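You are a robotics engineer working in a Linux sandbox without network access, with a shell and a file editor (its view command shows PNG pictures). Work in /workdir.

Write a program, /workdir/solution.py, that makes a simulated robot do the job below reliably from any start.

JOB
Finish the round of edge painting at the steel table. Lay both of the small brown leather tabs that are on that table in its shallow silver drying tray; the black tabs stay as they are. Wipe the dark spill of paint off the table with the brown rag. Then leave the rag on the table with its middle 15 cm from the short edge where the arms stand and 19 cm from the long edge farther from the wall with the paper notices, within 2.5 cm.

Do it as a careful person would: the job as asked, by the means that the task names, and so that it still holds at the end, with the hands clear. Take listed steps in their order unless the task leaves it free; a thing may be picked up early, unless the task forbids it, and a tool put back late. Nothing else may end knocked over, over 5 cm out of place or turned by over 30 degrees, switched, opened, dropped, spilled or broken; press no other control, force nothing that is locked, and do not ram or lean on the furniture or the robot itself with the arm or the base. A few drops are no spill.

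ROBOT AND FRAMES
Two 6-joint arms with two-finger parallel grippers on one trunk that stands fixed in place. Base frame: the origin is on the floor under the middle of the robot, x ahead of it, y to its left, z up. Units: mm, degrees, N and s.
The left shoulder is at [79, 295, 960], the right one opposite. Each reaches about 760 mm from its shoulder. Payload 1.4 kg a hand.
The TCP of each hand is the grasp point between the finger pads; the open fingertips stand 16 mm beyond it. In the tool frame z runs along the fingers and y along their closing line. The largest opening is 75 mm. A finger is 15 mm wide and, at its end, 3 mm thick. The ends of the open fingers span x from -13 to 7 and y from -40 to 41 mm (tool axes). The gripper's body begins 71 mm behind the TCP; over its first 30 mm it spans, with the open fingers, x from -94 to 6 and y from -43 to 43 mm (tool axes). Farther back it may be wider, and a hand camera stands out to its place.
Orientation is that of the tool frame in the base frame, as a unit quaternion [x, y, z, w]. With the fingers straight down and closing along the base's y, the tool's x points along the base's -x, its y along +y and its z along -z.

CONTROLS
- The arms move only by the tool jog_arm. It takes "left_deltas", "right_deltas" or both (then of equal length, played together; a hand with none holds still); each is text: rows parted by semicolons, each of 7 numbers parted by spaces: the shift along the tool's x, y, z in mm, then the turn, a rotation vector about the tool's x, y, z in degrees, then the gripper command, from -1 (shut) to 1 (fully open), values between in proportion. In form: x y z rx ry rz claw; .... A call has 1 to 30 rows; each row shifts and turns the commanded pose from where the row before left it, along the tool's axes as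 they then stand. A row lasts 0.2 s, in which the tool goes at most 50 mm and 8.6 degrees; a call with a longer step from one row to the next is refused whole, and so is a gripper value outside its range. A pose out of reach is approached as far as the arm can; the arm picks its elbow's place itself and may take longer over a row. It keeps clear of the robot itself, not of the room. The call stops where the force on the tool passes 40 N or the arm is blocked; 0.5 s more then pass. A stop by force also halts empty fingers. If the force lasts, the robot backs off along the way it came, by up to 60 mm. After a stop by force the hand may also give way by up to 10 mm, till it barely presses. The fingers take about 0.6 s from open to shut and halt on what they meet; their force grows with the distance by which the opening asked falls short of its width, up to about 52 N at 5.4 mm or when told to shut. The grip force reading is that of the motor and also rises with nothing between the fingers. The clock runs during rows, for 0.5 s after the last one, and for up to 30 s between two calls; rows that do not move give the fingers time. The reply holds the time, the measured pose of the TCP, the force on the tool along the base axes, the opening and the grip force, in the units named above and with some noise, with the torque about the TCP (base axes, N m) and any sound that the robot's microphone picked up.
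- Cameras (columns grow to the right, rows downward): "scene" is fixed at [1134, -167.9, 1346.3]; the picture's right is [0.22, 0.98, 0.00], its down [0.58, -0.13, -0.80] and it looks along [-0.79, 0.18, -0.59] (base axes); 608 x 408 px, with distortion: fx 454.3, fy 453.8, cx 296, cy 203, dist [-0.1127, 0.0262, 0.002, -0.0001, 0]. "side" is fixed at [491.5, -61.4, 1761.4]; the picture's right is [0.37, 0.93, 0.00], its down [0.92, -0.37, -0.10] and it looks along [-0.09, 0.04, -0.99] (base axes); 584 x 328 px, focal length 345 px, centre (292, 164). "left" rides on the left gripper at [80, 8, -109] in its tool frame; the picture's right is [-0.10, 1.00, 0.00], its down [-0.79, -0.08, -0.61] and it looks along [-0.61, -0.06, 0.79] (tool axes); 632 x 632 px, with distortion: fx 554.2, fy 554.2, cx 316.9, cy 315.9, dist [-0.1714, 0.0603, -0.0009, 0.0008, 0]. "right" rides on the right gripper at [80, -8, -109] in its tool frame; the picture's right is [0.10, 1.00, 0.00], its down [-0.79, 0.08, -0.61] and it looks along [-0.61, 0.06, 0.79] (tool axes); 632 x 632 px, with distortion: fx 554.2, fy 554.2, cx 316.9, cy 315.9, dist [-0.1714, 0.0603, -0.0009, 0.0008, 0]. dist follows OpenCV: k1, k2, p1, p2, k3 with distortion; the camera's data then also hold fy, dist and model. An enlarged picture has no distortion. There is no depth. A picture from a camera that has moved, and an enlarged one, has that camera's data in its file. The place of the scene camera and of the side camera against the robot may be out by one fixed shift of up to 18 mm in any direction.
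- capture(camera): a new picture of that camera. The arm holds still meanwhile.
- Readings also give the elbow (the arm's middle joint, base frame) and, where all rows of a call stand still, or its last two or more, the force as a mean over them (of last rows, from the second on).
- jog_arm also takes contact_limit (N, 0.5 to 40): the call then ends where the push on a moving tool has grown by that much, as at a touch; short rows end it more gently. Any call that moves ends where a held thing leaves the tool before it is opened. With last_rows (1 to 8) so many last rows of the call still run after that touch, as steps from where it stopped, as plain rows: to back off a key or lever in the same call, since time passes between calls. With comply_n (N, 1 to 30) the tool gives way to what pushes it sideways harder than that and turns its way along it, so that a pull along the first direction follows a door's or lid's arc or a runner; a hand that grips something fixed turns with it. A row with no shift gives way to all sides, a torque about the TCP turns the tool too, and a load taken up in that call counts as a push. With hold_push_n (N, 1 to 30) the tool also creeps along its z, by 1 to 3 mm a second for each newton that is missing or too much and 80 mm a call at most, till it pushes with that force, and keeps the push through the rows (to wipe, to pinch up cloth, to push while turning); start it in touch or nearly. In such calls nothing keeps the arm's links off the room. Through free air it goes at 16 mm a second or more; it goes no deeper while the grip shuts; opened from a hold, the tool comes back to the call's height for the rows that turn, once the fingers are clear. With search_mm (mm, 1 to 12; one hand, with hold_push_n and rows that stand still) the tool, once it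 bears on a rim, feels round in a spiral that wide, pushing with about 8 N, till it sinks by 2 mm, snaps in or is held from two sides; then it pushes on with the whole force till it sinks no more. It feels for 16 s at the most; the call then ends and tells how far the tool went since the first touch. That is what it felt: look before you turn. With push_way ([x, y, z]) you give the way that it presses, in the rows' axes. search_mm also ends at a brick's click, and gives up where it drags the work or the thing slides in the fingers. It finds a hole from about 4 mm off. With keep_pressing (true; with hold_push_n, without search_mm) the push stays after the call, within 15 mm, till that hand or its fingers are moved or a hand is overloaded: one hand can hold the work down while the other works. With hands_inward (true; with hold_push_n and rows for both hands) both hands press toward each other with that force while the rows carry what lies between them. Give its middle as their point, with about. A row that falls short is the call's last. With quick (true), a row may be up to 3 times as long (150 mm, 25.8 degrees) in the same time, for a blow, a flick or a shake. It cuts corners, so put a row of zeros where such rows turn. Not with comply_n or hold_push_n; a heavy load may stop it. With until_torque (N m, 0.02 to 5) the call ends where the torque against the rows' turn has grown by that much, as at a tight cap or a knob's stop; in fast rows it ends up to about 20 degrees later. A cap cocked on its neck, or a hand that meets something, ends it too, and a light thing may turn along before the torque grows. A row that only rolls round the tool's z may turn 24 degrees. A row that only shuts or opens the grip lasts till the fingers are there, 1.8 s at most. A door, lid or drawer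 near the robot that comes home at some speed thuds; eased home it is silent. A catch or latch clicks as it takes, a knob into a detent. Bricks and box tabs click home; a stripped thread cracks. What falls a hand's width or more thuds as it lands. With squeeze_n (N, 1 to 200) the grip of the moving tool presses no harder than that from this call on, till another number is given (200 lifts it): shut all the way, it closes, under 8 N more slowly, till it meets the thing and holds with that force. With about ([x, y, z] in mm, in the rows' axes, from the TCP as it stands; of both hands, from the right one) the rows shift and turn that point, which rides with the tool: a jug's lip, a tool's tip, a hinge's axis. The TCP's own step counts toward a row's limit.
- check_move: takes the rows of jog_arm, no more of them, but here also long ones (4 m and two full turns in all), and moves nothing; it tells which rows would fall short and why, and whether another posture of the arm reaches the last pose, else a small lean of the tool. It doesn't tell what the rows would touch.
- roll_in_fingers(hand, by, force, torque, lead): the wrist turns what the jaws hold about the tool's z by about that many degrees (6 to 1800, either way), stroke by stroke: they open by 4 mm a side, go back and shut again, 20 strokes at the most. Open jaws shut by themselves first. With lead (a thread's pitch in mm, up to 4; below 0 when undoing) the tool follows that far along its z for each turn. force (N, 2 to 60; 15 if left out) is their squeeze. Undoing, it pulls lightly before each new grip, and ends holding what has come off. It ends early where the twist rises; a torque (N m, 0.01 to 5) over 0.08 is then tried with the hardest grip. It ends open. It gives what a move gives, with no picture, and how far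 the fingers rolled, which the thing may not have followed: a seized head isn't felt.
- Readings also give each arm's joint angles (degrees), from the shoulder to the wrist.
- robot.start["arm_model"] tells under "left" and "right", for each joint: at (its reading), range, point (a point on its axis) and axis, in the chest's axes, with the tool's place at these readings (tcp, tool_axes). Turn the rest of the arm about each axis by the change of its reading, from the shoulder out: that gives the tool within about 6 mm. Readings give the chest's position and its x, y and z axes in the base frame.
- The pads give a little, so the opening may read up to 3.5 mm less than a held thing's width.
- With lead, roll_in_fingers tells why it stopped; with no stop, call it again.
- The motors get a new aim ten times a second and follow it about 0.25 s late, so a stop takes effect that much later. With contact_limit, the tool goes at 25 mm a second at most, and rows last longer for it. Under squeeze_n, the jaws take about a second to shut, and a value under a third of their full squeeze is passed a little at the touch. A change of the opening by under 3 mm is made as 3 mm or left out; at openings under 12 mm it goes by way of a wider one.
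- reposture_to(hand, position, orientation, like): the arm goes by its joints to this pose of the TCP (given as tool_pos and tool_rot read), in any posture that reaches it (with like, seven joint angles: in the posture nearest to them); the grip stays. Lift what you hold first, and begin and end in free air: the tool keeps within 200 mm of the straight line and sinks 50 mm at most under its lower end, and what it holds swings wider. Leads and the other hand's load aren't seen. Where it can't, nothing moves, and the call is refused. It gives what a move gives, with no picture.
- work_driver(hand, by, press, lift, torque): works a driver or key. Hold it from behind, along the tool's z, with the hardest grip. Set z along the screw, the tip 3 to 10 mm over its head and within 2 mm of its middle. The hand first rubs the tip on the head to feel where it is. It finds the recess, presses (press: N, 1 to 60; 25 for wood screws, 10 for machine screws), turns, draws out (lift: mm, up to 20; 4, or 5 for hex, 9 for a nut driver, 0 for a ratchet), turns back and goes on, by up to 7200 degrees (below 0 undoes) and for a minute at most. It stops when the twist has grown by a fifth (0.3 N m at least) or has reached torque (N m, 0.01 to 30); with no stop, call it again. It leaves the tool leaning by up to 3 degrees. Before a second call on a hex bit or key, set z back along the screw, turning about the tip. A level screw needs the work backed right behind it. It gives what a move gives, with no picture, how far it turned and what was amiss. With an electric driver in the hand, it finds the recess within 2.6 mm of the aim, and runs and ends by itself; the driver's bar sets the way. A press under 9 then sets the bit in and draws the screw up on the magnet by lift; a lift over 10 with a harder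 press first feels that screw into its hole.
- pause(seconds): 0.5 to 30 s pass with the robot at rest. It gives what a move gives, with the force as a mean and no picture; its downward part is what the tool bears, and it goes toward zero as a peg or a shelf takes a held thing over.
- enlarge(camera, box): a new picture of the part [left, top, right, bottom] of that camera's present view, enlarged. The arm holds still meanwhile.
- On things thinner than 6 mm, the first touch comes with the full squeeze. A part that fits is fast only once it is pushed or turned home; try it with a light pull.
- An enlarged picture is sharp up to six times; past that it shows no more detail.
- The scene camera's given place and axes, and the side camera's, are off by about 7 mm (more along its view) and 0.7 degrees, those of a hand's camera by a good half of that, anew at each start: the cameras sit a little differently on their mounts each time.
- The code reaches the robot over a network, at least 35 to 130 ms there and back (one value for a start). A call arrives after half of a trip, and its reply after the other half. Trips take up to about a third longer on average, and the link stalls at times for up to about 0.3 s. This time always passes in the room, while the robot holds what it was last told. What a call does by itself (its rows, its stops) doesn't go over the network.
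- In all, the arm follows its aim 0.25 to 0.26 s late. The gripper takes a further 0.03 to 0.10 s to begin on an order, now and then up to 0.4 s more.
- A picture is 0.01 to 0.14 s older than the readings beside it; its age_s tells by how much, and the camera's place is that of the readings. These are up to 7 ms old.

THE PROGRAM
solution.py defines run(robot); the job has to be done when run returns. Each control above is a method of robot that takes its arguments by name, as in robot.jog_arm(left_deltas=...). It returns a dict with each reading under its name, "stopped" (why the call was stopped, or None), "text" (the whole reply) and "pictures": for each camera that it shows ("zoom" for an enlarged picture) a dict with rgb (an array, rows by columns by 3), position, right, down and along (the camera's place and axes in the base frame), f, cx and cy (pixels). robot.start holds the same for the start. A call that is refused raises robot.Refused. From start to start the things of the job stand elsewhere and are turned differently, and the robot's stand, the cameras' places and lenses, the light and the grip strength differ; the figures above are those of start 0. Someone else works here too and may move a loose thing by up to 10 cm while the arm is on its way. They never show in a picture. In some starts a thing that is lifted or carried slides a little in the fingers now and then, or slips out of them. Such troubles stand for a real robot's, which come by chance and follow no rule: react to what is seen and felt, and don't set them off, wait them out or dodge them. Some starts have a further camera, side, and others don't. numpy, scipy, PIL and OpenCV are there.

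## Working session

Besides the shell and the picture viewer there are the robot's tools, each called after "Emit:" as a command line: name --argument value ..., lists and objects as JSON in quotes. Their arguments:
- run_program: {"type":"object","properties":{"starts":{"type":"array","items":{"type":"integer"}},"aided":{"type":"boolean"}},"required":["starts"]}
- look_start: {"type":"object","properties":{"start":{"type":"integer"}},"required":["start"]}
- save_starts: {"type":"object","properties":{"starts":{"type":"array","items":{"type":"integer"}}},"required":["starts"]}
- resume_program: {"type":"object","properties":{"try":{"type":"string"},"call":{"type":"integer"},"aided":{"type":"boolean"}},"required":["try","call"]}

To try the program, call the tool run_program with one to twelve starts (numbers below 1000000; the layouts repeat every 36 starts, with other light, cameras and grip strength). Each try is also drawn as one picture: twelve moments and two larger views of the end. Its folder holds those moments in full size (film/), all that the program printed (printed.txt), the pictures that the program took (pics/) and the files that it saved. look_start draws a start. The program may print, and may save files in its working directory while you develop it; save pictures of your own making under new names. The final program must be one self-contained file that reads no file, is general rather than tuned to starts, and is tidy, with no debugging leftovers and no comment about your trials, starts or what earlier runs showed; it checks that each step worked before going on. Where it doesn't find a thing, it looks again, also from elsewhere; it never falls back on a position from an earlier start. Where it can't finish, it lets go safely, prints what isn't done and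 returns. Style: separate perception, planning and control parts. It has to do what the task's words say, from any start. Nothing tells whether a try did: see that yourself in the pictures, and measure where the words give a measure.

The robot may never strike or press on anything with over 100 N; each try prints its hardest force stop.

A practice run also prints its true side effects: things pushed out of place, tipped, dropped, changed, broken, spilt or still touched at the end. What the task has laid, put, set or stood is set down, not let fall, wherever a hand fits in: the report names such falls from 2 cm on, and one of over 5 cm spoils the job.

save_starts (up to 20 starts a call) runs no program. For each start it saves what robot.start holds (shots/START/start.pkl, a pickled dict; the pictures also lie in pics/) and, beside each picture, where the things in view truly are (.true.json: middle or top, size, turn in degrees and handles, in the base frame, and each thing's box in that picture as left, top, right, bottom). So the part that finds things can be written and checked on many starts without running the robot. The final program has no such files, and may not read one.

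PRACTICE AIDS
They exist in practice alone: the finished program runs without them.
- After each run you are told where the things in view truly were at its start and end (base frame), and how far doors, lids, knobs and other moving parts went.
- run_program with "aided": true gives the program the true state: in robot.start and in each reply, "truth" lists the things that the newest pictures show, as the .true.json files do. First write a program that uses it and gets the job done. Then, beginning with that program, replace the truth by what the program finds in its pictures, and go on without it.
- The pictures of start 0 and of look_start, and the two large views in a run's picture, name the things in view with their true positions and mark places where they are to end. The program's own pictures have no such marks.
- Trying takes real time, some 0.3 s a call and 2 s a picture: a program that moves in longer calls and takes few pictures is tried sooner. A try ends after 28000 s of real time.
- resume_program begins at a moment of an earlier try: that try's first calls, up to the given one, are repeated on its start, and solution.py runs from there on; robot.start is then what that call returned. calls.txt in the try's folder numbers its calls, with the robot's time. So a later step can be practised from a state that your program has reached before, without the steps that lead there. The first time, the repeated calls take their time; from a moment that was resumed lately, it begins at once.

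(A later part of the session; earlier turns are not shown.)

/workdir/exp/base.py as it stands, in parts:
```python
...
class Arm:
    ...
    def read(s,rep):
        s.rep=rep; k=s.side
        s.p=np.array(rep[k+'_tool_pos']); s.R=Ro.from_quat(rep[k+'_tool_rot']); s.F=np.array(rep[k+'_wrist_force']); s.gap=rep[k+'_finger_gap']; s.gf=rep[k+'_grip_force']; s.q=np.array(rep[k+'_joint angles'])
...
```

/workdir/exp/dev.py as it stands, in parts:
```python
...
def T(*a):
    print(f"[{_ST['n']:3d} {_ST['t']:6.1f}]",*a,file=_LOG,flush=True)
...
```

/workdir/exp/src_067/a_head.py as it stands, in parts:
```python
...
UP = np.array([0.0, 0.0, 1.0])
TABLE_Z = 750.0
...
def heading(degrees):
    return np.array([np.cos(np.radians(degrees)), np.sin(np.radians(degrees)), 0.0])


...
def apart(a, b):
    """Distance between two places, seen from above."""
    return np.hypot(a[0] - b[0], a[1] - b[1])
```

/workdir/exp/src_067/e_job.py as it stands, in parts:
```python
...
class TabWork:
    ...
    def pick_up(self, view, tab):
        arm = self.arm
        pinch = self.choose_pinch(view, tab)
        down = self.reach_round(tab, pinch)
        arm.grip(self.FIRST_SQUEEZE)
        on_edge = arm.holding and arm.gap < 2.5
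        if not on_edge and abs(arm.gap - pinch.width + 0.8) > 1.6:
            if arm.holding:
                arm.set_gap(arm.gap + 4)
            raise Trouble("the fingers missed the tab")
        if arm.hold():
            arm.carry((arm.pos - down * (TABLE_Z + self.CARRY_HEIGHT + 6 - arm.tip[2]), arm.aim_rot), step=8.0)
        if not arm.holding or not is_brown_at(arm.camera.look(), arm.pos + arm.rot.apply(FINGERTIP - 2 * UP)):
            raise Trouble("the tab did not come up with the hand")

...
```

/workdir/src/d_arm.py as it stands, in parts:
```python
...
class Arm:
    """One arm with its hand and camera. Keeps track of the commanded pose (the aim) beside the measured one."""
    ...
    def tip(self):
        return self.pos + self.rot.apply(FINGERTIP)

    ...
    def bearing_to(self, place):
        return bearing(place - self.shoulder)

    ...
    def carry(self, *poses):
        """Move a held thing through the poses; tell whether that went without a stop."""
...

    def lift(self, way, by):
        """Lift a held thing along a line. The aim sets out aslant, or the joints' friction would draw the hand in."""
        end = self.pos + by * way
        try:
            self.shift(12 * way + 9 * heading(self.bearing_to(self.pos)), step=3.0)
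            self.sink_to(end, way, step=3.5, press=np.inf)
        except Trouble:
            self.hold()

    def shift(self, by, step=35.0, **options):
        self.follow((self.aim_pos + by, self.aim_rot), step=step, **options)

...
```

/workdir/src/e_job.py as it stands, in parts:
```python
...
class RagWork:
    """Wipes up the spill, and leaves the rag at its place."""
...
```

Emit:
run_program --starts '[15676,15010,15232,15454,15898,16120,13889,14000]'

```text
start 15676: the program ran to its end; ended at 235 s after 280 calls; force stops 0; side effects: none; picture: runs/074_start15676/film.png
truly, at the start (base frame, mm): leather tab middle [392.0, -85.0, 751.0], turned -90.0 degrees; drying tray middle [600.0, -245.0, 758.0], turned 0.0 degrees; leather tab middle [410.0, -7.0, 751.0], turned 91.0 degrees; wiping rag middle [436.0, 143.0, 760.0], its own corners [[357.0, 187.0, 759.0], [362.0, 91.0, 762.0], [510.0, 70.0, 757.0], [502.0, 163.0, 760.0]], 39% lying open; steel table top [930.0, 80.0, 750.0], turned -90.0 degrees; pink paint box flap middle [364.0, -152.0, 807.0], turned to -0.0 degrees (shut 0.0, open 115.0); leather tab middle [499.0, 76.0, 751.0], turned -45.0 degrees; leather tab middle [340.0, -68.0, 751.0], turned -58.0 degrees; edge paint box middle [360.0, -194.0, 788.0], turned -95.0 degrees; leather tab middle [439.0, 27.0, 751.0], turned -40.0 degrees; leather tab middle [324.0, 7.0, 751.0], turned -88.0 degrees; pink box roller middle [358.0, -224.0, 794.0], turned to 0.0 degrees (shut 0.0, open 360.0); leather tab middle [482.0, 30.0, 754.0], turned 33.0 degrees; leather tab middle [470.0, 25.0, 752.0], turned 75.0 degrees; leather tab middle [447.0, 14.0, 753.0], turned -79.0 degrees; leather tab middle [519.0, 42.0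, 758.0], turned 1.0 degrees
truly, at the end (base frame, mm): leather tab middle [621.0, -250.0, 753.0], turned -83.0 degrees; drying tray middle [600.0, -245.0, 758.0], turned 0.0 degrees; leather tab middle [557.0, -246.0, 753.0], turned 7.0 degrees; wiping rag middle [436.0, 143.0, 760.0], its own corners [[357.0, 187.0, 759.0], [362.0, 91.0, 762.0], [510.0, 70.0, 757.0], [502.0, 163.0, 760.0]], 39% lying open; steel table top [930.0, 80.0, 750.0], turned -90.0 degrees; pink box roller middle [358.0, -224.0, 794.0], turned to 0.0 degrees (shut 0.0, open 360.0); edge paint box middle [360.0, -194.0, 788.0], turned -95.0 degrees; round bamboo stand middle [374.0, -199.0, 759.0], turned -90.0 degrees; pink paint box flap middle [364.0, -152.0, 807.0], turned to -0.0 degrees (shut 0.0, open 115.0); leather tab middle [444.0, -137.0, 755.0], turned -35.0 degrees; leather tab middle [460.0, -144.0, 761.0], turned 11.0 degrees; leather tab middle [470.0, -153.0, 753.0], turned 18.0 degrees; leather tab middle [484.0, -164.0, 753.0], turned -30.0 degrees; leather tab middle [425.0, -118.0, 755.0], turned -63.0 degrees; leather tab middle [473.0, -146.0, 759.0], turned -12.0 degrees; leather tab middle [475.0, -136.0, 755.0], turned -127.0 degrees
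truly, parts that move: pink paint box flap turns from 0 (shut) to 115 (open) degrees: -0 at the start, -0 to -0 on the way, -0 at the end; pink box roller turns from 0 (shut) to 360 (open) degrees: 0 at the start, 0 to 0 on the way, 0 at the end
Done.
t 235.2 calls 280

start 15010: the program ran to its end; ended at 227 s after 272 calls; force stops 0; side effects: none; picture: runs/074_start15010/film.png
truly, at the start (base frame, mm): leather tab middle [392.0, -85.0, 751.0], turned -90.0 degrees; drying tray middle [600.0, -245.0, 758.0], turned 0.0 degrees; leather tab middle [422.0, -15.0, 751.0], turned -90.0 degrees; wiping rag middle [436.0, 143.0, 760.0], its own corners [[357.0, 187.0, 759.0], [362.0, 91.0, 762.0], [510.0, 70.0, 757.0], [502.0, 163.0, 760.0]], 39% lying open; pink paint box flap middle [364.0, -152.0, 807.0], turned to -0.0 degrees (shut 0.0, open 115.0); leather tab middle [340.0, -68.0, 751.0], turned -58.0 degrees; edge paint box middle [360.0, -194.0, 788.0], turned -95.0 degrees; pink box roller middle [358.0, -224.0, 794.0], turned to 0.0 degrees (shut 0.0, open 360.0); leather tab middle [419.0, -96.0, 754.0], turned -45.0 degrees; leather tab middle [324.0, 7.0, 751.0], turned -88.0 degrees; leather tab middle [432.0, -75.0, 759.0], turned 2.0 degrees; leather tab middle [423.0, -82.0, 753.0], turned -13.0 degrees; leather tab middle [429.0, -78.0, 755.0], turned -7.0 degrees; leather tab middle [425.0, -118.0, 755.0], turned -63.0 degrees; leather tab middle [370.0, 3.0, 751.0], turned -68.0 degrees; leather tab middle [346.0, 14.0, 751.0], turned -66.0 degrees
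truly, at the end (base frame, mm): leather tab middle [630.0, -243.0, 753.0], turned -83.0 degrees; drying tray middle [601.0, -245.0, 758.0], turned 0.0 degrees; leather tab middle [567.0, -246.0, 753.0], turned -174.0 degrees; wiping rag middle [436.0, 143.0, 760.0], its own corners [[357.0, 187.0, 759.0], [362.0, 91.0, 762.0], [510.0, 70.0, 757.0], [502.0, 163.0, 760.0]], 39% lying open; steel table top [930.0, 80.0, 750.0], turned -90.0 degrees; pink box roller middle [358.0, -224.0, 794.0], turned to 0.0 degrees (shut 0.0, open 360.0); edge paint box middle [360.0, -194.0, 788.0], turned -95.0 degrees; round bamboo stand middle [374.0, -198.0, 759.0], turned -90.0 degrees; pink paint box flap middle [364.0, -152.0, 807.0], turned to -0.0 degrees (shut 0.0, open 115.0); leather tab middle [444.0, -137.0, 755.0], turned -35.0 degrees; leather tab middle [460.0, -144.0, 761.0], turned 11.0 degrees; leather tab middle [470.0, -153.0, 753.0], turned 18.0 degrees; leather tab middle [484.0, -164.0, 753.0], turned -30.0 degrees; leather tab middle [426.0, -118.0, 755.0], turned -65.0 degrees; leather tab middle [473.0, -146.0, 759.0], turned -12.0 degrees; leather tab middle [475.0, -136.0, 755.0], turned -127.0 degrees
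truly, parts that move: pink paint box flap turns from 0 (shut) to 115 (open) degrees: -0 at the start, -0 to -0 on the way, -0 at the end; pink box roller turns from 0 (shut) to 360 (open) degrees: 0 at the start, 0 to 0 on the way, 0 at the end
Done.
t 227.3 calls 272

start 15232: the program ran to its end; ended at 232 s after 250 calls; force stops 0; side effects: none; picture: runs/074_start15232/film.png
truly, at the start (base frame, mm): leather tab middle [318.0, -26.0, 751.0], turned -73.0 degrees; drying tray middle [550.0, -195.0, 758.0], turned 0.0 degrees; leather tab middle [372.0, 35.0, 751.0], turned -90.0 degrees; wiping rag middle [386.0, 193.0, 760.0], its own corners [[307.0, 237.0, 759.0], [312.0, 141.0, 762.0], [460.0, 120.0, 757.0], [452.0, 213.0, 760.0]], 39% lying open; steel table top [880.0, 130.0, 750.0], turned -90.0 degrees; pink paint box flap middle [314.0, -102.0, 807.0], turned to -0.0 degrees (shut 0.0, open 115.0); edge paint box middle [310.0, -144.0, 788.0], turned -95.0 degrees; leather tab middle [290.0, -18.0, 751.0], turned -58.0 degrees; pink box roller middle [308.0, -174.0, 794.0], turned to 0.0 degrees (shut 0.0, open 360.0); leather tab middle [369.0, -46.0, 754.0], turned -45.0 degrees; leather tab middle [382.0, -26.0, 759.0], turned 2.0 degrees; leather tab middle [274.0, 57.0, 751.0], turned -88.0 degrees; leather tab middle [373.0, -32.0, 753.0], turned -13.0 degrees; leather tab middle [379.0, -28.0, 755.0], turned -7.0 degrees; leather tab middle [375.0, -68.0, 755.0], turned -63.0 degrees; leather tab middle [320.0, 53.0, 751.0], turned -68.0 degrees
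truly, at the end (base frame, mm): leather tab middle [581.0, -198.0, 753.0], turned -80.0 degrees; drying tray middle [550.0, -195.0, 758.0], turned 0.0 degrees; leather tab middle [512.0, -202.0, 753.0], turned -169.0 degrees; wiping rag middle [386.0, 193.0, 760.0], its own corners [[307.0, 237.0, 759.0], [312.0, 141.0, 762.0], [460.0, 120.0, 757.0], [452.0, 213.0, 760.0]], 39% lying open; steel table top [880.0, 130.0, 750.0], turned -90.0 degrees; pink box roller middle [308.0, -174.0, 794.0], turned to 0.0 degrees (shut 0.0, open 360.0); edge paint box middle [310.0, -144.0, 788.0], turned -95.0 degrees; round bamboo stand middle [324.0, -149.0, 759.0], turned -90.0 degrees; pink paint box flap middle [314.0, -102.0, 807.0], turned to -0.0 degrees (shut 0.0, open 115.0); leather tab middle [434.0, -114.0, 753.0], turned -30.0 degrees; leather tab middle [410.0, -94.0, 761.0], turned 11.0 degrees; leather tab middle [449.0, 126.0, 751.0], turned -45.0 degrees; leather tab middle [394.0, -86.0, 755.0], turned -35.0 degrees; leather tab middle [423.0, -96.0, 759.0], turned -12.0 degrees; leather tab middle [297.0, 64.0, 751.0], turned -66.0 degrees; leather tab middle [274.0, 57.0, 751.0], turned -88.0 degrees
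truly, parts that move: pink paint box flap turns from 0 (shut) to 115 (open) degrees: -0 at the start, -0 to -0 on the way, -0 at the end; pink box roller turns from 0 (shut) to 360 (open) degrees: 0 at the start, 0 to 0 on the way, 0 at the end
Done.
t 231.5 calls 250

start 15454: the program ran to its end; ended at 259 s after 323 calls; force stops 0; side effects: none; picture: runs/074_start15454/film.png
truly, at the start (base frame, mm): leather tab middle [424.0, -24.0, 751.0], turned 59.0 degrees; drying tray middle [650.0, -195.0, 758.0], turned 0.0 degrees; leather tab middle [457.0, 43.0, 751.0], turned 166.0 degrees; wiping rag middle [486.0, 193.0, 760.0], its own corners [[407.0, 237.0, 759.0], [412.0, 141.0, 762.0], [560.0, 120.0, 757.0], [552.0, 213.0, 760.0]], 39% lying open; steel table top [980.0, 130.0, 750.0], turned -90.0 degrees; leather tab middle [374.0, 57.0, 751.0], turned -88.0 degrees; leather tab middle [397.0, 64.0, 751.0], turned -66.0 degrees; leather tab middle [420.0, 53.0, 751.0], turned -68.0 degrees; leather tab middle [489.0, 77.0, 751.0], turned -40.0 degrees; leather tab middle [497.0, 64.0, 753.0], turned -79.0 degrees; leather tab middle [520.0, 75.0, 752.0], turned 75.0 degrees; leather tab middle [549.0, 126.0, 751.0], turned -45.0 degrees; leather tab middle [532.0, 80.0, 754.0], turned 33.0 degrees; leather tab middle [390.0, -18.0, 751.0], turned -58.0 degrees; pink box roller middle [408.0, -174.0, 794.0], turned to 0.0 degrees (shut 0.0, open 360.0); leather tab middle [515.0, 52.0, 751.0], turned -96.0 degrees
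truly, at the end (base frame, mm): leather tab middle [598.0, -224.0, 753.0], turned 10.0 degrees; drying tray middle [650.0, -195.0, 758.0], turned 0.0 degrees; leather tab middle [648.0, -200.0, 753.0], turned -167.0 degrees; wiping rag middle [486.0, 193.0, 760.0], its own corners [[407.0, 237.0, 759.0], [412.0, 141.0, 762.0], [560.0, 120.0, 757.0], [552.0, 213.0, 760.0]], 39% lying open; steel table top [980.0, 130.0, 750.0], turned -90.0 degrees; pink box roller middle [408.0, -174.0, 794.0], turned to 0.0 degrees (shut 0.0, open 360.0); edge paint box middle [410.0, -144.0, 788.0], turned -95.0 degrees; round bamboo stand middle [424.0, -149.0, 759.0], turned -90.0 degrees; pink paint box flap middle [414.0, -102.0, 807.0], turned to -0.0 degrees (shut 0.0, open 115.0); leather tab middle [374.0, 57.0, 751.0], turned -88.0 degrees; leather tab middle [397.0, 64.0, 751.0], turned -66.0 degrees
truly, parts that move: pink box roller turns from 0 (shut) to 360 (open) degrees: 0 at the start, 0 to 0 on the way, 0 at the end; pink paint box flap turns from 0 (shut) to 115 (open) degrees: -0 at the start, -0 to -0 on the way, -0 at the end
Done.
t 258.6 calls 323

start 15898: the program ran to its end; ended at 235 s after 273 calls; force stops 0; side effects: none; picture: runs/074_start15898/film.png
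truly, at the start (base frame, mm): leather tab middle [392.0, -85.0, 751.0], turned -90.0 degrees; drying tray middle [600.0, -245.0, 758.0], turned 0.0 degrees; leather tab middle [422.0, -15.0, 751.0], turned -90.0 degrees; wiping rag middle [436.0, 143.0, 760.0], its own corners [[357.0, 187.0, 759.0], [362.0, 91.0, 762.0], [510.0, 70.0, 757.0], [502.0, 163.0, 760.0]], 39% lying open; steel table top [930.0, 80.0, 750.0], turned -90.0 degrees; pink paint box flap middle [364.0, -152.0, 807.0], turned to -0.0 degrees (shut 0.0, open 115.0); edge paint box middle [360.0, -194.0, 788.0], turned -95.0 degrees; pink box roller middle [358.0, -224.0, 794.0], turned to 0.0 degrees (shut 0.0, open 360.0); round bamboo stand middle [374.0, -198.0, 759.0], turned -90.0 degrees; leather tab middle [425.0, -118.0, 755.0], turned -63.0 degrees; leather tab middle [419.0, -96.0, 754.0], turned -45.0 degrees; leather tab middle [444.0, -136.0, 755.0], turned -35.0 degrees; leather tab middle [460.0, -144.0, 761.0], turned 11.0 degrees; leather tab middle [439.0, -123.0, 752.0], turned 10.0 degrees; leather tab middle [443.0, -98.0, 759.0], turned -43.0 degrees; leather tab middle [434.0, -106.0, 752.0], turned 20.0 degrees
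truly, at the end (base frame, mm): leather tab middle [635.0, -250.0, 753.0], turned -81.0 degrees; drying tray middle [601.0, -245.0, 758.0], turned 0.0 degrees; leather tab middle [567.0, -255.0, 753.0], turned -174.0 degrees; wiping rag middle [436.0, 143.0, 760.0], its own corners [[357.0, 187.0, 759.0], [362.0, 91.0, 762.0], [510.0, 70.0, 757.0], [502.0, 163.0, 760.0]], 39% lying open; steel table top [930.0, 80.0, 750.0], turned -90.0 degrees; pink box roller middle [358.0, -224.0, 794.0], turned to 0.0 degrees (shut 0.0, open 360.0); edge paint box middle [360.0, -194.0, 788.0], turned -95.0 degrees; round bamboo stand middle [374.0, -198.0, 759.0], turned -90.0 degrees; pink paint box flap middle [364.0, -152.0, 807.0], turned to -0.0 degrees (shut 0.0, open 115.0); leather tab middle [444.0, -137.0, 755.0], turned -35.0 degrees; leather tab middle [460.0, -144.0, 761.0], turned 11.0 degrees; leather tab middle [470.0, -153.0, 753.0], turned 18.0 degrees; leather tab middle [484.0, -164.0, 753.0], turned -30.0 degrees; leather tab middle [425.0, -118.0, 755.0], turned -63.0 degrees; leather tab middle [473.0, -146.0, 759.0], turned -12.0 degrees; leather tab middle [475.0, -136.0, 755.0], turned -127.0 degrees
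truly, parts that move: pink paint box flap turns from 0 (shut) to 115 (open) degrees: -0 at the start, -0 to -0 on the way, -0 at the end; pink box roller turns from 0 (shut) to 360 (open) degrees: 0 at the start, 0 to 0 on the way, 0 at the end
Done.
t 235.5 calls 273

start 16120: the program ran to its end; ended at 246 s after 313 calls; force stops 0; side effects: none; picture: runs/074_start16120/film.png
truly, at the start (base frame, mm): leather tab middle [392.0, -85.0, 751.0], turned -90.0 degrees; drying tray middle [600.0, -245.0, 758.0], turned 0.0 degrees; leather tab middle [422.0, -15.0, 751.0], turned -90.0 degrees; wiping rag middle [436.0, 143.0, 760.0], its own corners [[357.0, 187.0, 759.0], [362.0, 91.0, 762.0], [510.0, 70.0, 757.0], [502.0, 163.0, 760.0]], 39% lying open; steel table top [930.0, 80.0, 750.0], turned -90.0 degrees; pink paint box flap middle [364.0, -152.0, 807.0], turned to -0.0 degrees (shut 0.0, open 115.0); edge paint box middle [360.0, -194.0, 788.0], turned -95.0 degrees; leather tab middle [340.0, -68.0, 751.0], turned -58.0 degrees; pink box roller middle [358.0, -224.0, 794.0], turned to 0.0 degrees (shut 0.0, open 360.0); leather tab middle [419.0, -96.0, 754.0], turned -45.0 degrees; leather tab middle [324.0, 7.0, 751.0], turned -88.0 degrees; leather tab middle [432.0, -76.0, 759.0], turned 2.0 degrees; leather tab middle [423.0, -82.0, 753.0], turned -13.0 degrees; leather tab middle [429.0, -78.0, 755.0], turned -7.0 degrees; leather tab middle [425.0, -118.0, 755.0], turned -63.0 degrees; leather tab middle [370.0, 3.0, 751.0], turned -68.0 degrees
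truly, at the end (base frame, mm): leather tab middle [628.0, -236.0, 753.0], turned -85.0 degrees; drying tray middle [600.0, -245.0, 758.0], turned 0.0 degrees; leather tab middle [560.0, -240.0, 753.0], turned -174.0 degrees; wiping rag middle [436.0, 143.0, 760.0], its own corners [[357.0, 187.0, 759.0], [362.0, 91.0, 762.0], [510.0, 70.0, 757.0], [502.0, 163.0, 760.0]], 39% lying open; steel table top [930.0, 80.0, 750.0], turned -90.0 degrees; pink box roller middle [358.0, -224.0, 794.0], turned to 0.0 degrees (shut 0.0, open 360.0); edge paint box middle [360.0, -194.0, 788.0], turned -95.0 degrees; round bamboo stand middle [374.0, -199.0, 759.0], turned -90.0 degrees; pink paint box flap middle [364.0, -152.0, 807.0], turned to -0.0 degrees (shut 0.0, open 115.0); leather tab middle [444.0, -137.0, 755.0], turned -35.0 degrees; leather tab middle [460.0, -144.0, 761.0], turned 11.0 degrees; leather tab middle [470.0, -153.0, 753.0], turned 18.0 degrees; leather tab middle [484.0, -164.0, 753.0], turned -30.0 degrees; leather tab middle [426.0, -118.0, 755.0], turned -63.0 degrees; leather tab middle [473.0, -146.0, 759.0], turned -12.0 degrees; leather tab middle [439.0, -123.0, 752.0], turned 10.0 degrees
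truly, parts that move: pink paint box flap turns from 0 (shut) to 115 (open) degrees: -0 at the start, -0 to -0 on the way, -0 at the end; pink box roller turns from 0 (shut) to 360 (open) degrees: 0 at the start, 0 to 0 on the way, 0 at the end
Done.
t 246.2 calls 313

start 13889: the program ran to its end; ended at 248 s after 272 calls; force stops 0; side effects: none; picture: runs/074_start13889/film.png
truly, at the start (base frame, mm): leather tab middle [392.0, -135.0, 751.0], turned -90.0 degrees; drying tray middle [600.0, -295.0, 758.0], turned 0.0 degrees; leather tab middle [422.0, -65.0, 751.0], turned -90.0 degrees; wiping rag middle [436.0, 93.0, 760.0], its own corners [[357.0, 137.0, 759.0], [362.0, 41.0, 762.0], [510.0, 20.0, 757.0], [502.0, 113.0, 760.0]], 39% lying open; steel table top [930.0, 30.0, 750.0], turned -90.0 degrees; pink paint box flap middle [364.0, -202.0, 807.0], turned to -0.0 degrees (shut 0.0, open 115.0); edge paint box middle [360.0, -244.0, 788.0], turned -95.0 degrees; pink box roller middle [358.0, -274.0, 794.0], turned to 0.0 degrees (shut 0.0, open 360.0); round bamboo stand middle [374.0, -249.0, 759.0], turned -90.0 degrees; leather tab middle [425.0, -168.0, 755.0], turned -63.0 degrees; leather tab middle [340.0, -118.0, 751.0], turned -58.0 degrees; leather tab middle [419.0, -146.0, 754.0], turned -45.0 degrees; leather tab middle [443.0, -149.0, 759.0], turned -43.0 degrees; leather tab middle [432.0, -126.0, 759.0], turned 2.0 degrees; leather tab middle [423.0, -132.0, 753.0], turned -13.0 degrees; leather tab middle [434.0, -156.0, 752.0], turned 20.0 degrees
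truly, at the end (base frame, mm): leather tab middle [626.0, -293.0, 753.0], turned 178.0 degrees; drying tray middle [600.0, -295.0, 758.0], turned 0.0 degrees; leather tab middle [562.0, -303.0, 753.0], turned 177.0 degrees; wiping rag middle [436.0, 93.0, 760.0], its own corners [[357.0, 137.0, 759.0], [362.0, 41.0, 762.0], [510.0, 20.0, 757.0], [502.0, 113.0, 760.0]], 39% lying open; steel table top [930.0, 30.0, 750.0], turned -90.0 degrees; pink box roller middle [358.0, -274.0, 794.0], turned to 0.0 degrees (shut 0.0, open 360.0); edge paint box middle [360.0, -244.0, 788.0], turned -95.0 degrees; pink paint box flap middle [364.0, -202.0, 807.0], turned to -0.0 degrees (shut 0.0, open 115.0); round bamboo stand middle [374.0, -249.0, 759.0], turned -90.0 degrees; leather tab middle [444.0, -187.0, 755.0], turned -35.0 degrees; leather tab middle [460.0, -194.0, 761.0], turned 11.0 degrees; leather tab middle [425.0, -168.0, 755.0], turned -63.0 degrees; leather tab middle [439.0, -173.0, 752.0], turned 10.0 degrees; leather tab middle [484.0, -214.0, 753.0], turned -29.0 degrees; leather tab middle [473.0, -196.0, 759.0], turned -12.0 degrees; leather tab middle [340.0, -118.0, 751.0], turned -58.0 degrees
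truly, parts that move: pink paint box flap turns from 0 (shut) to 115 (open) degrees: -0 at the start, -0 to -0 on the way, -0 at the end; pink box roller turns from 0 (shut) to 360 (open) degrees: 0 at the start, 0 to 0 on the way, 0 at the end
Done.
t 248.2 calls 272

start 14000: the program ran to its end; ended at 238 s after 282 calls; force stops 0; side effects: none; picture: runs/074_start14000/film.png
truly, at the start (base frame, mm): leather tab middle [392.0, -85.0, 751.0], turned -90.0 degrees; drying tray middle [600.0, -245.0, 758.0], turned 0.0 degrees; leather tab middle [422.0, -15.0, 751.0], turned -90.0 degrees; wiping rag middle [436.0, 143.0, 760.0], its own corners [[357.0, 187.0, 759.0], [362.0, 91.0, 762.0], [510.0, 70.0, 757.0], [502.0, 163.0, 760.0]], 39% lying open; pink paint box flap middle [364.0, -152.0, 807.0], turned to -0.0 degrees (shut 0.0, open 115.0); leather tab middle [340.0, -68.0, 751.0], turned -58.0 degrees; edge paint box middle [360.0, -194.0, 788.0], turned -95.0 degrees; leather tab middle [324.0, 7.0, 751.0], turned -88.0 degrees; leather tab middle [370.0, 3.0, 751.0], turned -68.0 degrees; leather tab middle [347.0, 14.0, 751.0], turned -66.0 degrees; leather tab middle [419.0, -96.0, 754.0], turned -45.0 degrees; leather tab middle [432.0, -76.0, 759.0], turned 2.0 degrees; leather tab middle [423.0, -82.0, 753.0], turned -13.0 degrees; leather tab middle [429.0, -78.0, 755.0], turned -7.0 degrees; leather tab middle [426.0, -52.0, 754.0], turned 37.0 degrees; pink box roller middle [358.0, -224.0, 794.0], turned to 0.0 degrees (shut 0.0, open 360.0)
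truly, at the end (base frame, mm): leather tab middle [613.0, -243.0, 753.0], turned -85.0 degrees; drying tray middle [600.0, -245.0, 758.0], turned 0.0 degrees; leather tab middle [556.0, -243.0, 753.0], turned -175.0 degrees; wiping rag middle [436.0, 143.0, 760.0], its own corners [[357.0, 187.0, 759.0], [362.0, 91.0, 762.0], [510.0, 70.0, 757.0], [502.0, 163.0, 760.0]], 39% lying open; steel table top [930.0, 80.0, 750.0], turned -90.0 degrees; pink box roller middle [358.0, -224.0, 794.0], turned to 0.0 degrees (shut 0.0, open 360.0); edge paint box middle [360.0, -194.0, 788.0], turned -95.0 degrees; round bamboo stand middle [374.0, -199.0, 759.0], turned -90.0 degrees; pink paint box flap middle [364.0, -152.0, 807.0], turned to -0.0 degrees (shut 0.0, open 115.0); leather tab middle [444.0, -137.0, 755.0], turned -35.0 degrees; leather tab middle [460.0, -144.0, 761.0], turned 11.0 degrees; leather tab middle [470.0, -153.0, 753.0], turned 18.0 degrees; leather tab middle [484.0, -164.0, 753.0], turned -30.0 degrees; leather tab middle [425.0, -118.0, 755.0], turned -63.0 degrees; leather tab middle [473.0, -146.0, 759.0], turned -12.0 degrees; leather tab middle [439.0, -123.0, 752.0], turned 10.0 degrees
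truly, parts that move: pink paint box flap turns from 0 (shut) to 115 (open) degrees: -0 at the start, -0 to -0 on the way, -0 at the end; pink box roller turns from 0 (shut) to 360 (open) degrees: 0 at the start, 0 to 0 on the way, 0 at the end
Done.
t 238.3 calls 282
```

```bash
cd /workdir; for d in runs/074_*; do echo $d; grep -h "LIFT\|TROUBLE\|STOP" $d/trace.txt | cut -c14-330; done
```

```text
runs/074_start13889
LIFT reach 437 lag 2,13 way [-0. -0.  1.] (-0,0,-0) (1,-0,0) (6,-0,3) (3,0,1) (1,-0,1) (-4,-1,3) (-5,-0,6) (1,0,12) (-1,0,14) (-2,-0,14) (1,-0,19) (-0,-0,22) (0,0,27) (-1,0,31) (-1,0,32) aim 4,8
LIFT reach 375 lag 8,12 way [0. 0. 1.] (-1,0,0) (-1,-0,2) (1,-0,4) (-0,-0,4) (-3,-0,5) (-1,-0,8) (-1,-0,10) (-2,-0,12) (1,-0,16) (-0,-0,20) (-1,0,22) (0,-0,26) (0,0,31) (-1,0,32) aim 2,5
runs/074_start14000
LIFT reach 462 lag -3,13 way [0. 0. 1.] (3,0,0) (7,0,0) (13,-0,2) (5,-0,0) (-2,-0,1) (-5,-0,2) (1,-0,10) (-1,-0,10) (-1,-0,12) (-1,-0,14) (1,-0,20) (-1,0,21) (1,-0,26) (1,0,29) (0,0,33) aim 2,8
LIFT reach 395 lag -1,11 way [-0.  0.  1.] (0,0,0) (4,0,1) (8,0,3) (2,0,1) (-0,0,3) (-1,-0,6) (-2,-0,8) (-4,0,10) (2,-0,16) (1,0,19) (2,0,24) (1,0,27) (-1,-0,30) (-3,-0,32) (-3,0,34) aim 6,8
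runs/074_start15010
LIFT reach 461 lag 4,9 way [ 0. -0.  1.] (-0,-0,0) (3,-0,3) (7,-0,7) (-1,-1,1) (-3,-0,2) (-1,-0,7) (-2,0,8) (-0,-0,12) (-1,-1,14) (-1,0,18) (1,-0,23) (1,-0,26) (0,0,29) (-1,0,33) aim 3,8
LIFT reach 398 lag -1,11 way [0. 0. 1.] (1,-0,0) (7,-1,1) (10,-1,6) (0,0,1) (-0,-0,3) (-1,-0,6) (-3,0,9) (-0,-0,13) (-0,0,16) (0,0,19) (0,0,23) (-0,0,27) (-1,0,30) (-0,-0,33) (1,0,36) aim 3,6
runs/074_start15232
LIFT reach 465 lag -1,14 way [0. 0. 1.] (-0,-0,0) (5,0,0) (10,-0,2) (9,0,2) (-3,-1,1) (-5,-0,4) (2,-0,15) (2,0,15) (-3,-0,13) (-2,-1,17) (2,1,24) (1,0,24) (-2,-0,25) (-2,-0,29) (-0,-1,32) aim 2,6
LIFT reach 381 lag -1,10 way [-0.  0.  1.] (2,-0,0) (5,-1,2) (10,-0,4) (1,-0,2) (1,0,4) (1,-0,8) (-0,0,12) (-1,0,15) (-4,0,17) (-2,-0,21) (0,-0,24) (-0,0,26) (0,-0,30) (0,0,34) aim 3,7
runs/074_start15454
LIFT reach 460 lag -2,16 way [-0.  0.  1.] (2,0,-0) (7,0,0) (12,-0,1) (10,0,1) (-2,-1,1) (-6,-0,2) (2,0,13) (1,-0,14) (-1,-0,14) (-3,-0,16) (2,0,25) (0,-0,23) (-2,-0,24) (-2,0,28) (1,-0,34) aim 1,3
LIFT reach 526 lag 10,15 way [-0. -0.  1.] (-0,-0,-0) (-0,-0,0) (2,0,3) (1,-0,3) (-2,-0,1) (-5,-0,2) (-1,-1,9) (-2,-0,10) (-1,0,13) (-1,-0,15) (-4,0,15) (1,-1,23) (-1,-1,23) (-2,-0,26) (-2,-0,26) (-0,-0,30) aim 1,8
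runs/074_start15676
LIFT reach 460 lag 1,13 way [0. 0. 1.] (0,-1,0) (3,-0,1) (10,-1,3) (7,-0,2) (-3,-0,2) (-7,-1,4) (2,0,14) (1,0,15) (-1,-0,15) (-3,-0,17) (1,-1,23) (-1,-0,24) (-0,-0,26) (-1,-0,30) (-0,0,32) (-0,0,35) aim 3,8
LIFT reach 397 lag 10,12 way [-0. -0.  1.] (-0,0,0) (-2,0,0) (-1,0,3) (-1,-0,4) (-2,0,5) (-3,0,7) (0,0,11) (-2,-0,11) (-3,-0,14) (-0,0,18) (-1,0,20) (-2,0,24) (-2,0,27) (-1,-0,31) (-1,-1,34) aim 5,7
runs/074_start15898
LIFT reach 464 lag 7,14 way [ 0. -0.  1.] (0,0,0) (-0,1,0) (2,0,2) (0,0,3) (-1,-0,3) (-2,-0,5) (-2,-0,8) (-1,-1,11) (-0,-0,13) (-2,-0,14) (-2,0,17) (0,0,22) (-1,-1,23) (-1,-0,26) (-2,-1,28) (-0,-0,33) aim 4,10
LIFT reach 402 lag 2,12 way [0. 0. 1.] (-0,-0,0) (2,-0,1) (6,-0,2) (3,-0,1) (-2,-0,2) (-5,-0,2) (1,0,9) (-0,0,9) (-1,0,13) (-2,0,16) (-0,0,19) (1,-0,24) (0,-0,26) (-0,1,31) (-1,1,33) (-0,1,35) aim 4,9
runs/074_start16120
LIFT reach 459 lag 3,15 way [0. 0. 1.] (0,0,0) (0,-0,0) (5,-0,1) (4,0,1) (-0,-0,1) (-4,-0,2) (-2,-0,7) (-1,-0,11) (-1,-0,13) (-1,-0,16) (-1,-1,19) (-0,0,21) (-1,-0,23) (-1,-0,27) (0,0,30) (-1,-0,34) (1,-0,36) aim 4,8
LIFT reach 396 lag 0,12 way [ 0. -0.  1.] (-0,0,0) (3,-0,1) (9,-1,4) (-1,0,1) (-1,0,1) (-3,0,2) (-0,0,7) (0,-0,10) (-0,0,15) (-0,0,18) (-0,-0,21) (-1,-0,24) (0,-0,28) (0,-0,31) aim 4,6
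```

```bash
cd /workdir; cp exp/src_067/*.py src/; python3 - <<'EOF'
p='src/d_arm.py'; s=open(p).read()
s=s.replace('''    def shift(self, by, step=35.0, **options):
''','''    def lift(self, way, by):
        """Lift a held thing along a line. The aim first catches up with the hand, which would else swerve."""
        start = self.pos + 3 * heading(self.bearing_to(self.pos)) + 6 * way     # a lead for the joints' friction
        self.carry((start, self.aim_rot), (start + by * way, self.aim_rot), step=6.0)

    def shift(self, by, step=35.0, **options):
''')
open(p,'w').write(s)
p='src/e_job.py'; s=open(p).read()
s=s.replace('''            arm.carry((arm.pos - down * (TABLE_Z + self.CARRY_HEIGHT + 6 - arm.tip[2]), arm.aim_rot), step=8.0)
''','''            arm.lift(-down, TABLE_Z + self.CARRY_HEIGHT - arm.tip[2])
''')
open(p,'w').write(s)
EOF
cat > exp/dev_lift.py <<'EOF'

def _lift(self, way, by):
    p0 = self.tip; a0 = self.aim_pos; out = heading(self.bearing_to(self.pos)); side = np.cross(UP, out)
    start = self.pos + 3 * out + 6 * way
    log = [f"reach {apart(self.pos, self.shoulder):.0f} lag {(self.pos-self.aim_pos)@out:.0f},{(self.pos-self.aim_pos)@side:.0f},{(self.pos-self.aim_pos)[2]:.0f}"]
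    for p in [a0 + (start - a0) * k / 3 for k in (1, 2, 3)] + [start + by * way * k / 7 for k in range(1, 8)]:
        if not self.carry((p, self.aim_rot), step=6.5): log.append('STOP'); break
        q = self.tip - p0; log.append(f"({q@out:.0f},{q@side:.0f},{q[2]:.0f})")
    T('LIFT', ' '.join(log))
Arm.lift = _lift
RagWork.wipe = RagWork.leave_rag = lambda self: None
EOF
./build.sh exp/dev.py exp/dev_lift.py
```

```text
1429 solution.py
```

Emit:
run_program --starts '[15676,15232,15454,15898,14000]'

```text
start 15676: the program ran to its end; ended at 211 s after 260 calls; force stops 0; side effects: none; picture: runs/075_start15676/film.png
truly, at the start (base frame, mm): leather tab middle [392.0, -85.0, 751.0], turned -90.0 degrees; drying tray middle [600.0, -245.0, 758.0], turned 0.0 degrees; leather tab middle [410.0, -7.0, 751.0], turned 91.0 degrees; wiping rag middle [436.0, 143.0, 760.0], its own corners [[357.0, 187.0, 759.0], [362.0, 91.0, 762.0], [510.0, 70.0, 757.0], [502.0, 163.0, 760.0]], 39% lying open; steel table top [930.0, 80.0, 750.0], turned -90.0 degrees; pink paint box flap middle [364.0, -152.0, 807.0], turned to -0.0 degrees (shut 0.0, open 115.0); leather tab middle [499.0, 76.0, 751.0], turned -45.0 degrees; leather tab middle [340.0, -68.0, 751.0], turned -58.0 degrees; edge paint box middle [360.0, -194.0, 788.0], turned -95.0 degrees; leather tab middle [439.0, 27.0, 751.0], turned -40.0 degrees; leather tab middle [324.0, 7.0, 751.0], turned -88.0 degrees; pink box roller middle [358.0, -224.0, 794.0], turned to 0.0 degrees (shut 0.0, open 360.0); leather tab middle [482.0, 30.0, 754.0], turned 33.0 degrees; leather tab middle [470.0, 25.0, 752.0], turned 75.0 degrees; leather tab middle [447.0, 14.0, 753.0], turned -79.0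 degrees; leather tab middle [519.0, 42.0, 758.0], turned 1.0 degrees
truly, at the end (base frame, mm): leather tab middle [627.0, -245.0, 753.0], turned -83.0 degrees; drying tray middle [600.0, -245.0, 758.0], turned 0.0 degrees; leather tab middle [559.0, -248.0, 753.0], turned 7.0 degrees; wiping rag middle [436.0, 143.0, 760.0], its own corners [[357.0, 187.0, 759.0], [362.0, 91.0, 762.0], [510.0, 70.0, 757.0], [502.0, 163.0, 760.0]], 39% lying open; steel table top [930.0, 80.0, 750.0], turned -90.0 degrees; pink box roller middle [358.0, -224.0, 794.0], turned to 0.0 degrees (shut 0.0, open 360.0); edge paint box middle [360.0, -194.0, 788.0], turned -95.0 degrees; round bamboo stand middle [374.0, -199.0, 759.0], turned -90.0 degrees; pink paint box flap middle [364.0, -152.0, 807.0], turned to -0.0 degrees (shut 0.0, open 115.0); leather tab middle [444.0, -137.0, 755.0], turned -35.0 degrees; leather tab middle [460.0, -144.0, 761.0], turned 11.0 degrees; leather tab middle [470.0, -153.0, 753.0], turned 18.0 degrees; leather tab middle [484.0, -164.0, 753.0], turned -30.0 degrees; leather tab middle [425.0, -118.0, 755.0], turned -63.0 degrees; leather tab middle [473.0, -146.0, 759.0], turned -12.0 degrees; leather tab middle [475.0, -136.0, 755.0], turned -127.0 degrees
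truly, parts that move: pink paint box flap turns from 0 (shut) to 115 (open) degrees: -0 at the start, -0 to -0 on the way, -0 at the end; pink box roller turns from 0 (shut) to 360 (open) degrees: 0 at the start, 0 to 0 on the way, 0 at the end
Done.
t 211.0 calls 260

start 15232: the program ran to its end; ended at 217 s after 240 calls; force stops 0; side effects: none; picture: runs/075_start15232/film.png
truly, at the start (base frame, mm): leather tab middle [318.0, -26.0, 751.0], turned -73.0 degrees; drying tray middle [550.0, -195.0, 758.0], turned 0.0 degrees; leather tab middle [372.0, 35.0, 751.0], turned -90.0 degrees; wiping rag middle [386.0, 193.0, 760.0], its own corners [[307.0, 237.0, 759.0], [312.0, 141.0, 762.0], [460.0, 120.0, 757.0], [452.0, 213.0, 760.0]], 39% lying open; steel table top [880.0, 130.0, 750.0], turned -90.0 degrees; pink paint box flap middle [314.0, -102.0, 807.0], turned to -0.0 degrees (shut 0.0, open 115.0); edge paint box middle [310.0, -144.0, 788.0], turned -95.0 degrees; leather tab middle [290.0, -18.0, 751.0], turned -58.0 degrees; pink box roller middle [308.0, -174.0, 794.0], turned to 0.0 degrees (shut 0.0, open 360.0); leather tab middle [369.0, -46.0, 754.0], turned -45.0 degrees; leather tab middle [382.0, -26.0, 759.0], turned 2.0 degrees; leather tab middle [274.0, 57.0, 751.0], turned -88.0 degrees; leather tab middle [373.0, -32.0, 753.0], turned -13.0 degrees; leather tab middle [379.0, -28.0, 755.0], turned -7.0 degrees; leather tab middle [375.0, -68.0, 755.0], turned -63.0 degrees; leather tab middle [320.0, 53.0, 751.0], turned -68.0 degrees
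truly, at the end (base frame, mm): leather tab middle [575.0, -196.0, 753.0], turned -80.0 degrees; drying tray middle [550.0, -195.0, 758.0], turned 0.0 degrees; leather tab middle [516.0, -203.0, 753.0], turned -169.0 degrees; wiping rag middle [386.0, 193.0, 760.0], its own corners [[307.0, 237.0, 759.0], [312.0, 141.0, 762.0], [460.0, 120.0, 757.0], [452.0, 213.0, 760.0]], 39% lying open; steel table top [880.0, 130.0, 750.0], turned -90.0 degrees; pink box roller middle [308.0, -174.0, 794.0], turned to 0.0 degrees (shut 0.0, open 360.0); edge paint box middle [310.0, -144.0, 788.0], turned -95.0 degrees; round bamboo stand middle [324.0, -149.0, 759.0], turned -90.0 degrees; pink paint box flap middle [314.0, -102.0, 807.0], turned to -0.0 degrees (shut 0.0, open 115.0); leather tab middle [434.0, -114.0, 753.0], turned -30.0 degrees; leather tab middle [410.0, -94.0, 761.0], turned 11.0 degrees; leather tab middle [449.0, 126.0, 751.0], turned -45.0 degrees; leather tab middle [394.0, -86.0, 755.0], turned -35.0 degrees; leather tab middle [423.0, -96.0, 759.0], turned -12.0 degrees; leather tab middle [297.0, 64.0, 751.0], turned -66.0 degrees; leather tab middle [274.0, 57.0, 751.0], turned -88.0 degrees
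truly, parts that move: pink paint box flap turns from 0 (shut) to 115 (open) degrees: -0 at the start, -0 to -0 on the way, -0 at the end; pink box roller turns from 0 (shut) to 360 (open) degrees: 0 at the start, 0 to 0 on the way, 0 at the end
Done.
t 216.6 calls 240

start 15454: the program ran to its end; ended at 237 s after 297 calls; force stops 0; side effects: none; picture: runs/075_start15454/film.png
truly, at the start (base frame, mm): leather tab middle [424.0, -24.0, 751.0], turned 59.0 degrees; drying tray middle [650.0, -195.0, 758.0], turned 0.0 degrees; leather tab middle [457.0, 43.0, 751.0], turned 166.0 degrees; wiping rag middle [486.0, 193.0, 760.0], its own corners [[407.0, 237.0, 759.0], [412.0, 141.0, 762.0], [560.0, 120.0, 757.0], [552.0, 213.0, 760.0]], 39% lying open; steel table top [980.0, 130.0, 750.0], turned -90.0 degrees; leather tab middle [374.0, 57.0, 751.0], turned -88.0 degrees; leather tab middle [397.0, 64.0, 751.0], turned -66.0 degrees; leather tab middle [420.0, 53.0, 751.0], turned -68.0 degrees; leather tab middle [489.0, 77.0, 751.0], turned -40.0 degrees; leather tab middle [497.0, 64.0, 753.0], turned -79.0 degrees; leather tab middle [520.0, 75.0, 752.0], turned 75.0 degrees; leather tab middle [549.0, 126.0, 751.0], turned -45.0 degrees; leather tab middle [532.0, 80.0, 754.0], turned 33.0 degrees; leather tab middle [390.0, -18.0, 751.0], turned -58.0 degrees; pink box roller middle [408.0, -174.0, 794.0], turned to 0.0 degrees (shut 0.0, open 360.0); leather tab middle [515.0, 52.0, 751.0], turned -96.0 degrees
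truly, at the end (base frame, mm): leather tab middle [609.0, -202.0, 753.0], turned 12.0 degrees; drying tray middle [651.0, -195.0, 758.0], turned 0.0 degrees; leather tab middle [669.0, -203.0, 753.0], turned -168.0 degrees; wiping rag middle [486.0, 193.0, 760.0], its own corners [[407.0, 237.0, 759.0], [412.0, 141.0, 762.0], [560.0, 120.0, 757.0], [552.0, 213.0, 760.0]], 39% lying open; steel table top [980.0, 130.0, 750.0], turned -90.0 degrees; pink box roller middle [408.0, -174.0, 794.0], turned to 0.0 degrees (shut 0.0, open 360.0); edge paint box middle [410.0, -144.0, 788.0], turned -95.0 degrees; round bamboo stand middle [424.0, -149.0, 759.0], turned -90.0 degrees; pink paint box flap middle [414.0, -102.0, 807.0], turned to -0.0 degrees (shut 0.0, open 115.0); leather tab middle [374.0, 57.0, 751.0], turned -88.0 degrees; leather tab middle [397.0, 64.0, 751.0], turned -66.0 degrees
truly, parts that move: pink box roller turns from 0 (shut) to 360 (open) degrees: 0 at the start, 0 to 0 on the way, 0 at the end; pink paint box flap turns from 0 (shut) to 115 (open) degrees: -0 at the start, -0 to -0 on the way, -0 at the end
Done.
t 236.9 calls 297

start 15898: the program ran to its end; ended at 212 s after 255 calls; force stops 0; side effects: none; picture: runs/075_start15898/film.png
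truly, at the start (base frame, mm): leather tab middle [392.0, -85.0, 751.0], turned -90.0 degrees; drying tray middle [600.0, -245.0, 758.0], turned 0.0 degrees; leather tab middle [422.0, -15.0, 751.0], turned -90.0 degrees; wiping rag middle [436.0, 143.0, 760.0], its own corners [[357.0, 187.0, 759.0], [362.0, 91.0, 762.0], [510.0, 70.0, 757.0], [502.0, 163.0, 760.0]], 39% lying open; steel table top [930.0, 80.0, 750.0], turned -90.0 degrees; pink paint box flap middle [364.0, -152.0, 807.0], turned to -0.0 degrees (shut 0.0, open 115.0); edge paint box middle [360.0, -194.0, 788.0], turned -95.0 degrees; pink box roller middle [358.0, -224.0, 794.0], turned to 0.0 degrees (shut 0.0, open 360.0); round bamboo stand middle [374.0, -198.0, 759.0], turned -90.0 degrees; leather tab middle [425.0, -118.0, 755.0], turned -63.0 degrees; leather tab middle [419.0, -96.0, 754.0], turned -45.0 degrees; leather tab middle [444.0, -136.0, 755.0], turned -35.0 degrees; leather tab middle [460.0, -144.0, 761.0], turned 11.0 degrees; leather tab middle [439.0, -123.0, 752.0], turned 10.0 degrees; leather tab middle [443.0, -98.0, 759.0], turned -43.0 degrees; leather tab middle [434.0, -106.0, 752.0], turned 20.0 degrees
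truly, at the end (base frame, mm): leather tab middle [622.0, -252.0, 753.0], turned -82.0 degrees; drying tray middle [600.0, -245.0, 758.0], turned 0.0 degrees; leather tab middle [562.0, -258.0, 753.0], turned -174.0 degrees; wiping rag middle [436.0, 143.0, 760.0], its own corners [[357.0, 187.0, 759.0], [362.0, 91.0, 762.0], [510.0, 70.0, 757.0], [502.0, 163.0, 760.0]], 39% lying open; steel table top [930.0, 80.0, 750.0], turned -90.0 degrees; pink box roller middle [358.0, -224.0, 794.0], turned to 0.0 degrees (shut 0.0, open 360.0); edge paint box middle [360.0, -194.0, 788.0], turned -95.0 degrees; round bamboo stand middle [374.0, -198.0, 759.0], turned -90.0 degrees; pink paint box flap middle [364.0, -152.0, 807.0], turned to -0.0 degrees (shut 0.0, open 115.0); leather tab middle [444.0, -136.0, 755.0], turned -35.0 degrees; leather tab middle [460.0, -144.0, 761.0], turned 11.0 degrees; leather tab middle [470.0, -153.0, 753.0], turned 18.0 degrees; leather tab middle [484.0, -164.0, 753.0], turned -30.0 degrees; leather tab middle [425.0, -118.0, 755.0], turned -63.0 degrees; leather tab middle [473.0, -146.0, 759.0], turned -12.0 degrees; leather tab middle [475.0, -136.0, 755.0], turned -127.0 degrees
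truly, parts that move: pink paint box flap turns from 0 (shut) to 115 (open) degrees: -0 at the start, -0 to -0 on the way, -0 at the end; pink box roller turns from 0 (shut) to 360 (open) degrees: 0 at the start, 0 to 0 on the way, 0 at the end
Done.
t 212.0 calls 255

start 14000: the program ran to its end; ended at 228 s after 275 calls; force stops 0; side effects: none; picture: runs/075_start14000/film.png
truly, at the start (base frame, mm): leather tab middle [392.0, -85.0, 751.0], turned -90.0 degrees; drying tray middle [600.0, -245.0, 758.0], turned 0.0 degrees; leather tab middle [422.0, -15.0, 751.0], turned -90.0 degrees; wiping rag middle [436.0, 143.0, 760.0], its own corners [[357.0, 187.0, 759.0], [362.0, 91.0, 762.0], [510.0, 70.0, 757.0], [502.0, 163.0, 760.0]], 39% lying open; pink paint box flap middle [364.0, -152.0, 807.0], turned to -0.0 degrees (shut 0.0, open 115.0); leather tab middle [340.0, -68.0, 751.0], turned -58.0 degrees; edge paint box middle [360.0, -194.0, 788.0], turned -95.0 degrees; leather tab middle [324.0, 7.0, 751.0], turned -88.0 degrees; leather tab middle [370.0, 3.0, 751.0], turned -68.0 degrees; leather tab middle [347.0, 14.0, 751.0], turned -66.0 degrees; leather tab middle [419.0, -96.0, 754.0], turned -45.0 degrees; leather tab middle [432.0, -76.0, 759.0], turned 2.0 degrees; leather tab middle [423.0, -82.0, 753.0], turned -13.0 degrees; leather tab middle [429.0, -78.0, 755.0], turned -7.0 degrees; leather tab middle [426.0, -52.0, 754.0], turned 37.0 degrees; pink box roller middle [358.0, -224.0, 794.0], turned to 0.0 degrees (shut 0.0, open 360.0)
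truly, at the end (base frame, mm): leather tab middle [612.0, -244.0, 753.0], turned -87.0 degrees; drying tray middle [600.0, -245.0, 758.0], turned 0.0 degrees; leather tab middle [556.0, -245.0, 753.0], turned -175.0 degrees; wiping rag middle [436.0, 143.0, 760.0], its own corners [[357.0, 187.0, 759.0], [362.0, 91.0, 762.0], [510.0, 70.0, 757.0], [502.0, 163.0, 760.0]], 39% lying open; steel table top [930.0, 80.0, 750.0], turned -90.0 degrees; pink box roller middle [358.0, -224.0, 794.0], turned to 0.0 degrees (shut 0.0, open 360.0); edge paint box middle [360.0, -194.0, 788.0], turned -95.0 degrees; round bamboo stand middle [374.0, -199.0, 759.0], turned -90.0 degrees; pink paint box flap middle [364.0, -152.0, 807.0], turned to -0.0 degrees (shut 0.0, open 115.0); leather tab middle [460.0, -144.0, 761.0], turned 11.0 degrees; leather tab middle [444.0, -137.0, 755.0], turned -35.0 degrees; leather tab middle [470.0, -153.0, 753.0], turned 18.0 degrees; leather tab middle [484.0, -164.0, 753.0], turned -30.0 degrees; leather tab middle [425.0, -118.0, 755.0], turned -63.0 degrees; leather tab middle [473.0, -146.0, 759.0], turned -12.0 degrees; leather tab middle [439.0, -123.0, 752.0], turned 10.0 degrees
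truly, parts that move: pink paint box flap turns from 0 (shut) to 115 (open) degrees: -0 at the start, -0 to -0 on the way, -0 at the end; pink box roller turns from 0 (shut) to 360 (open) degrees: 0 at the start, 0 to 0 on the way, 0 at the end
Done.
t 227.8 calls 275
```

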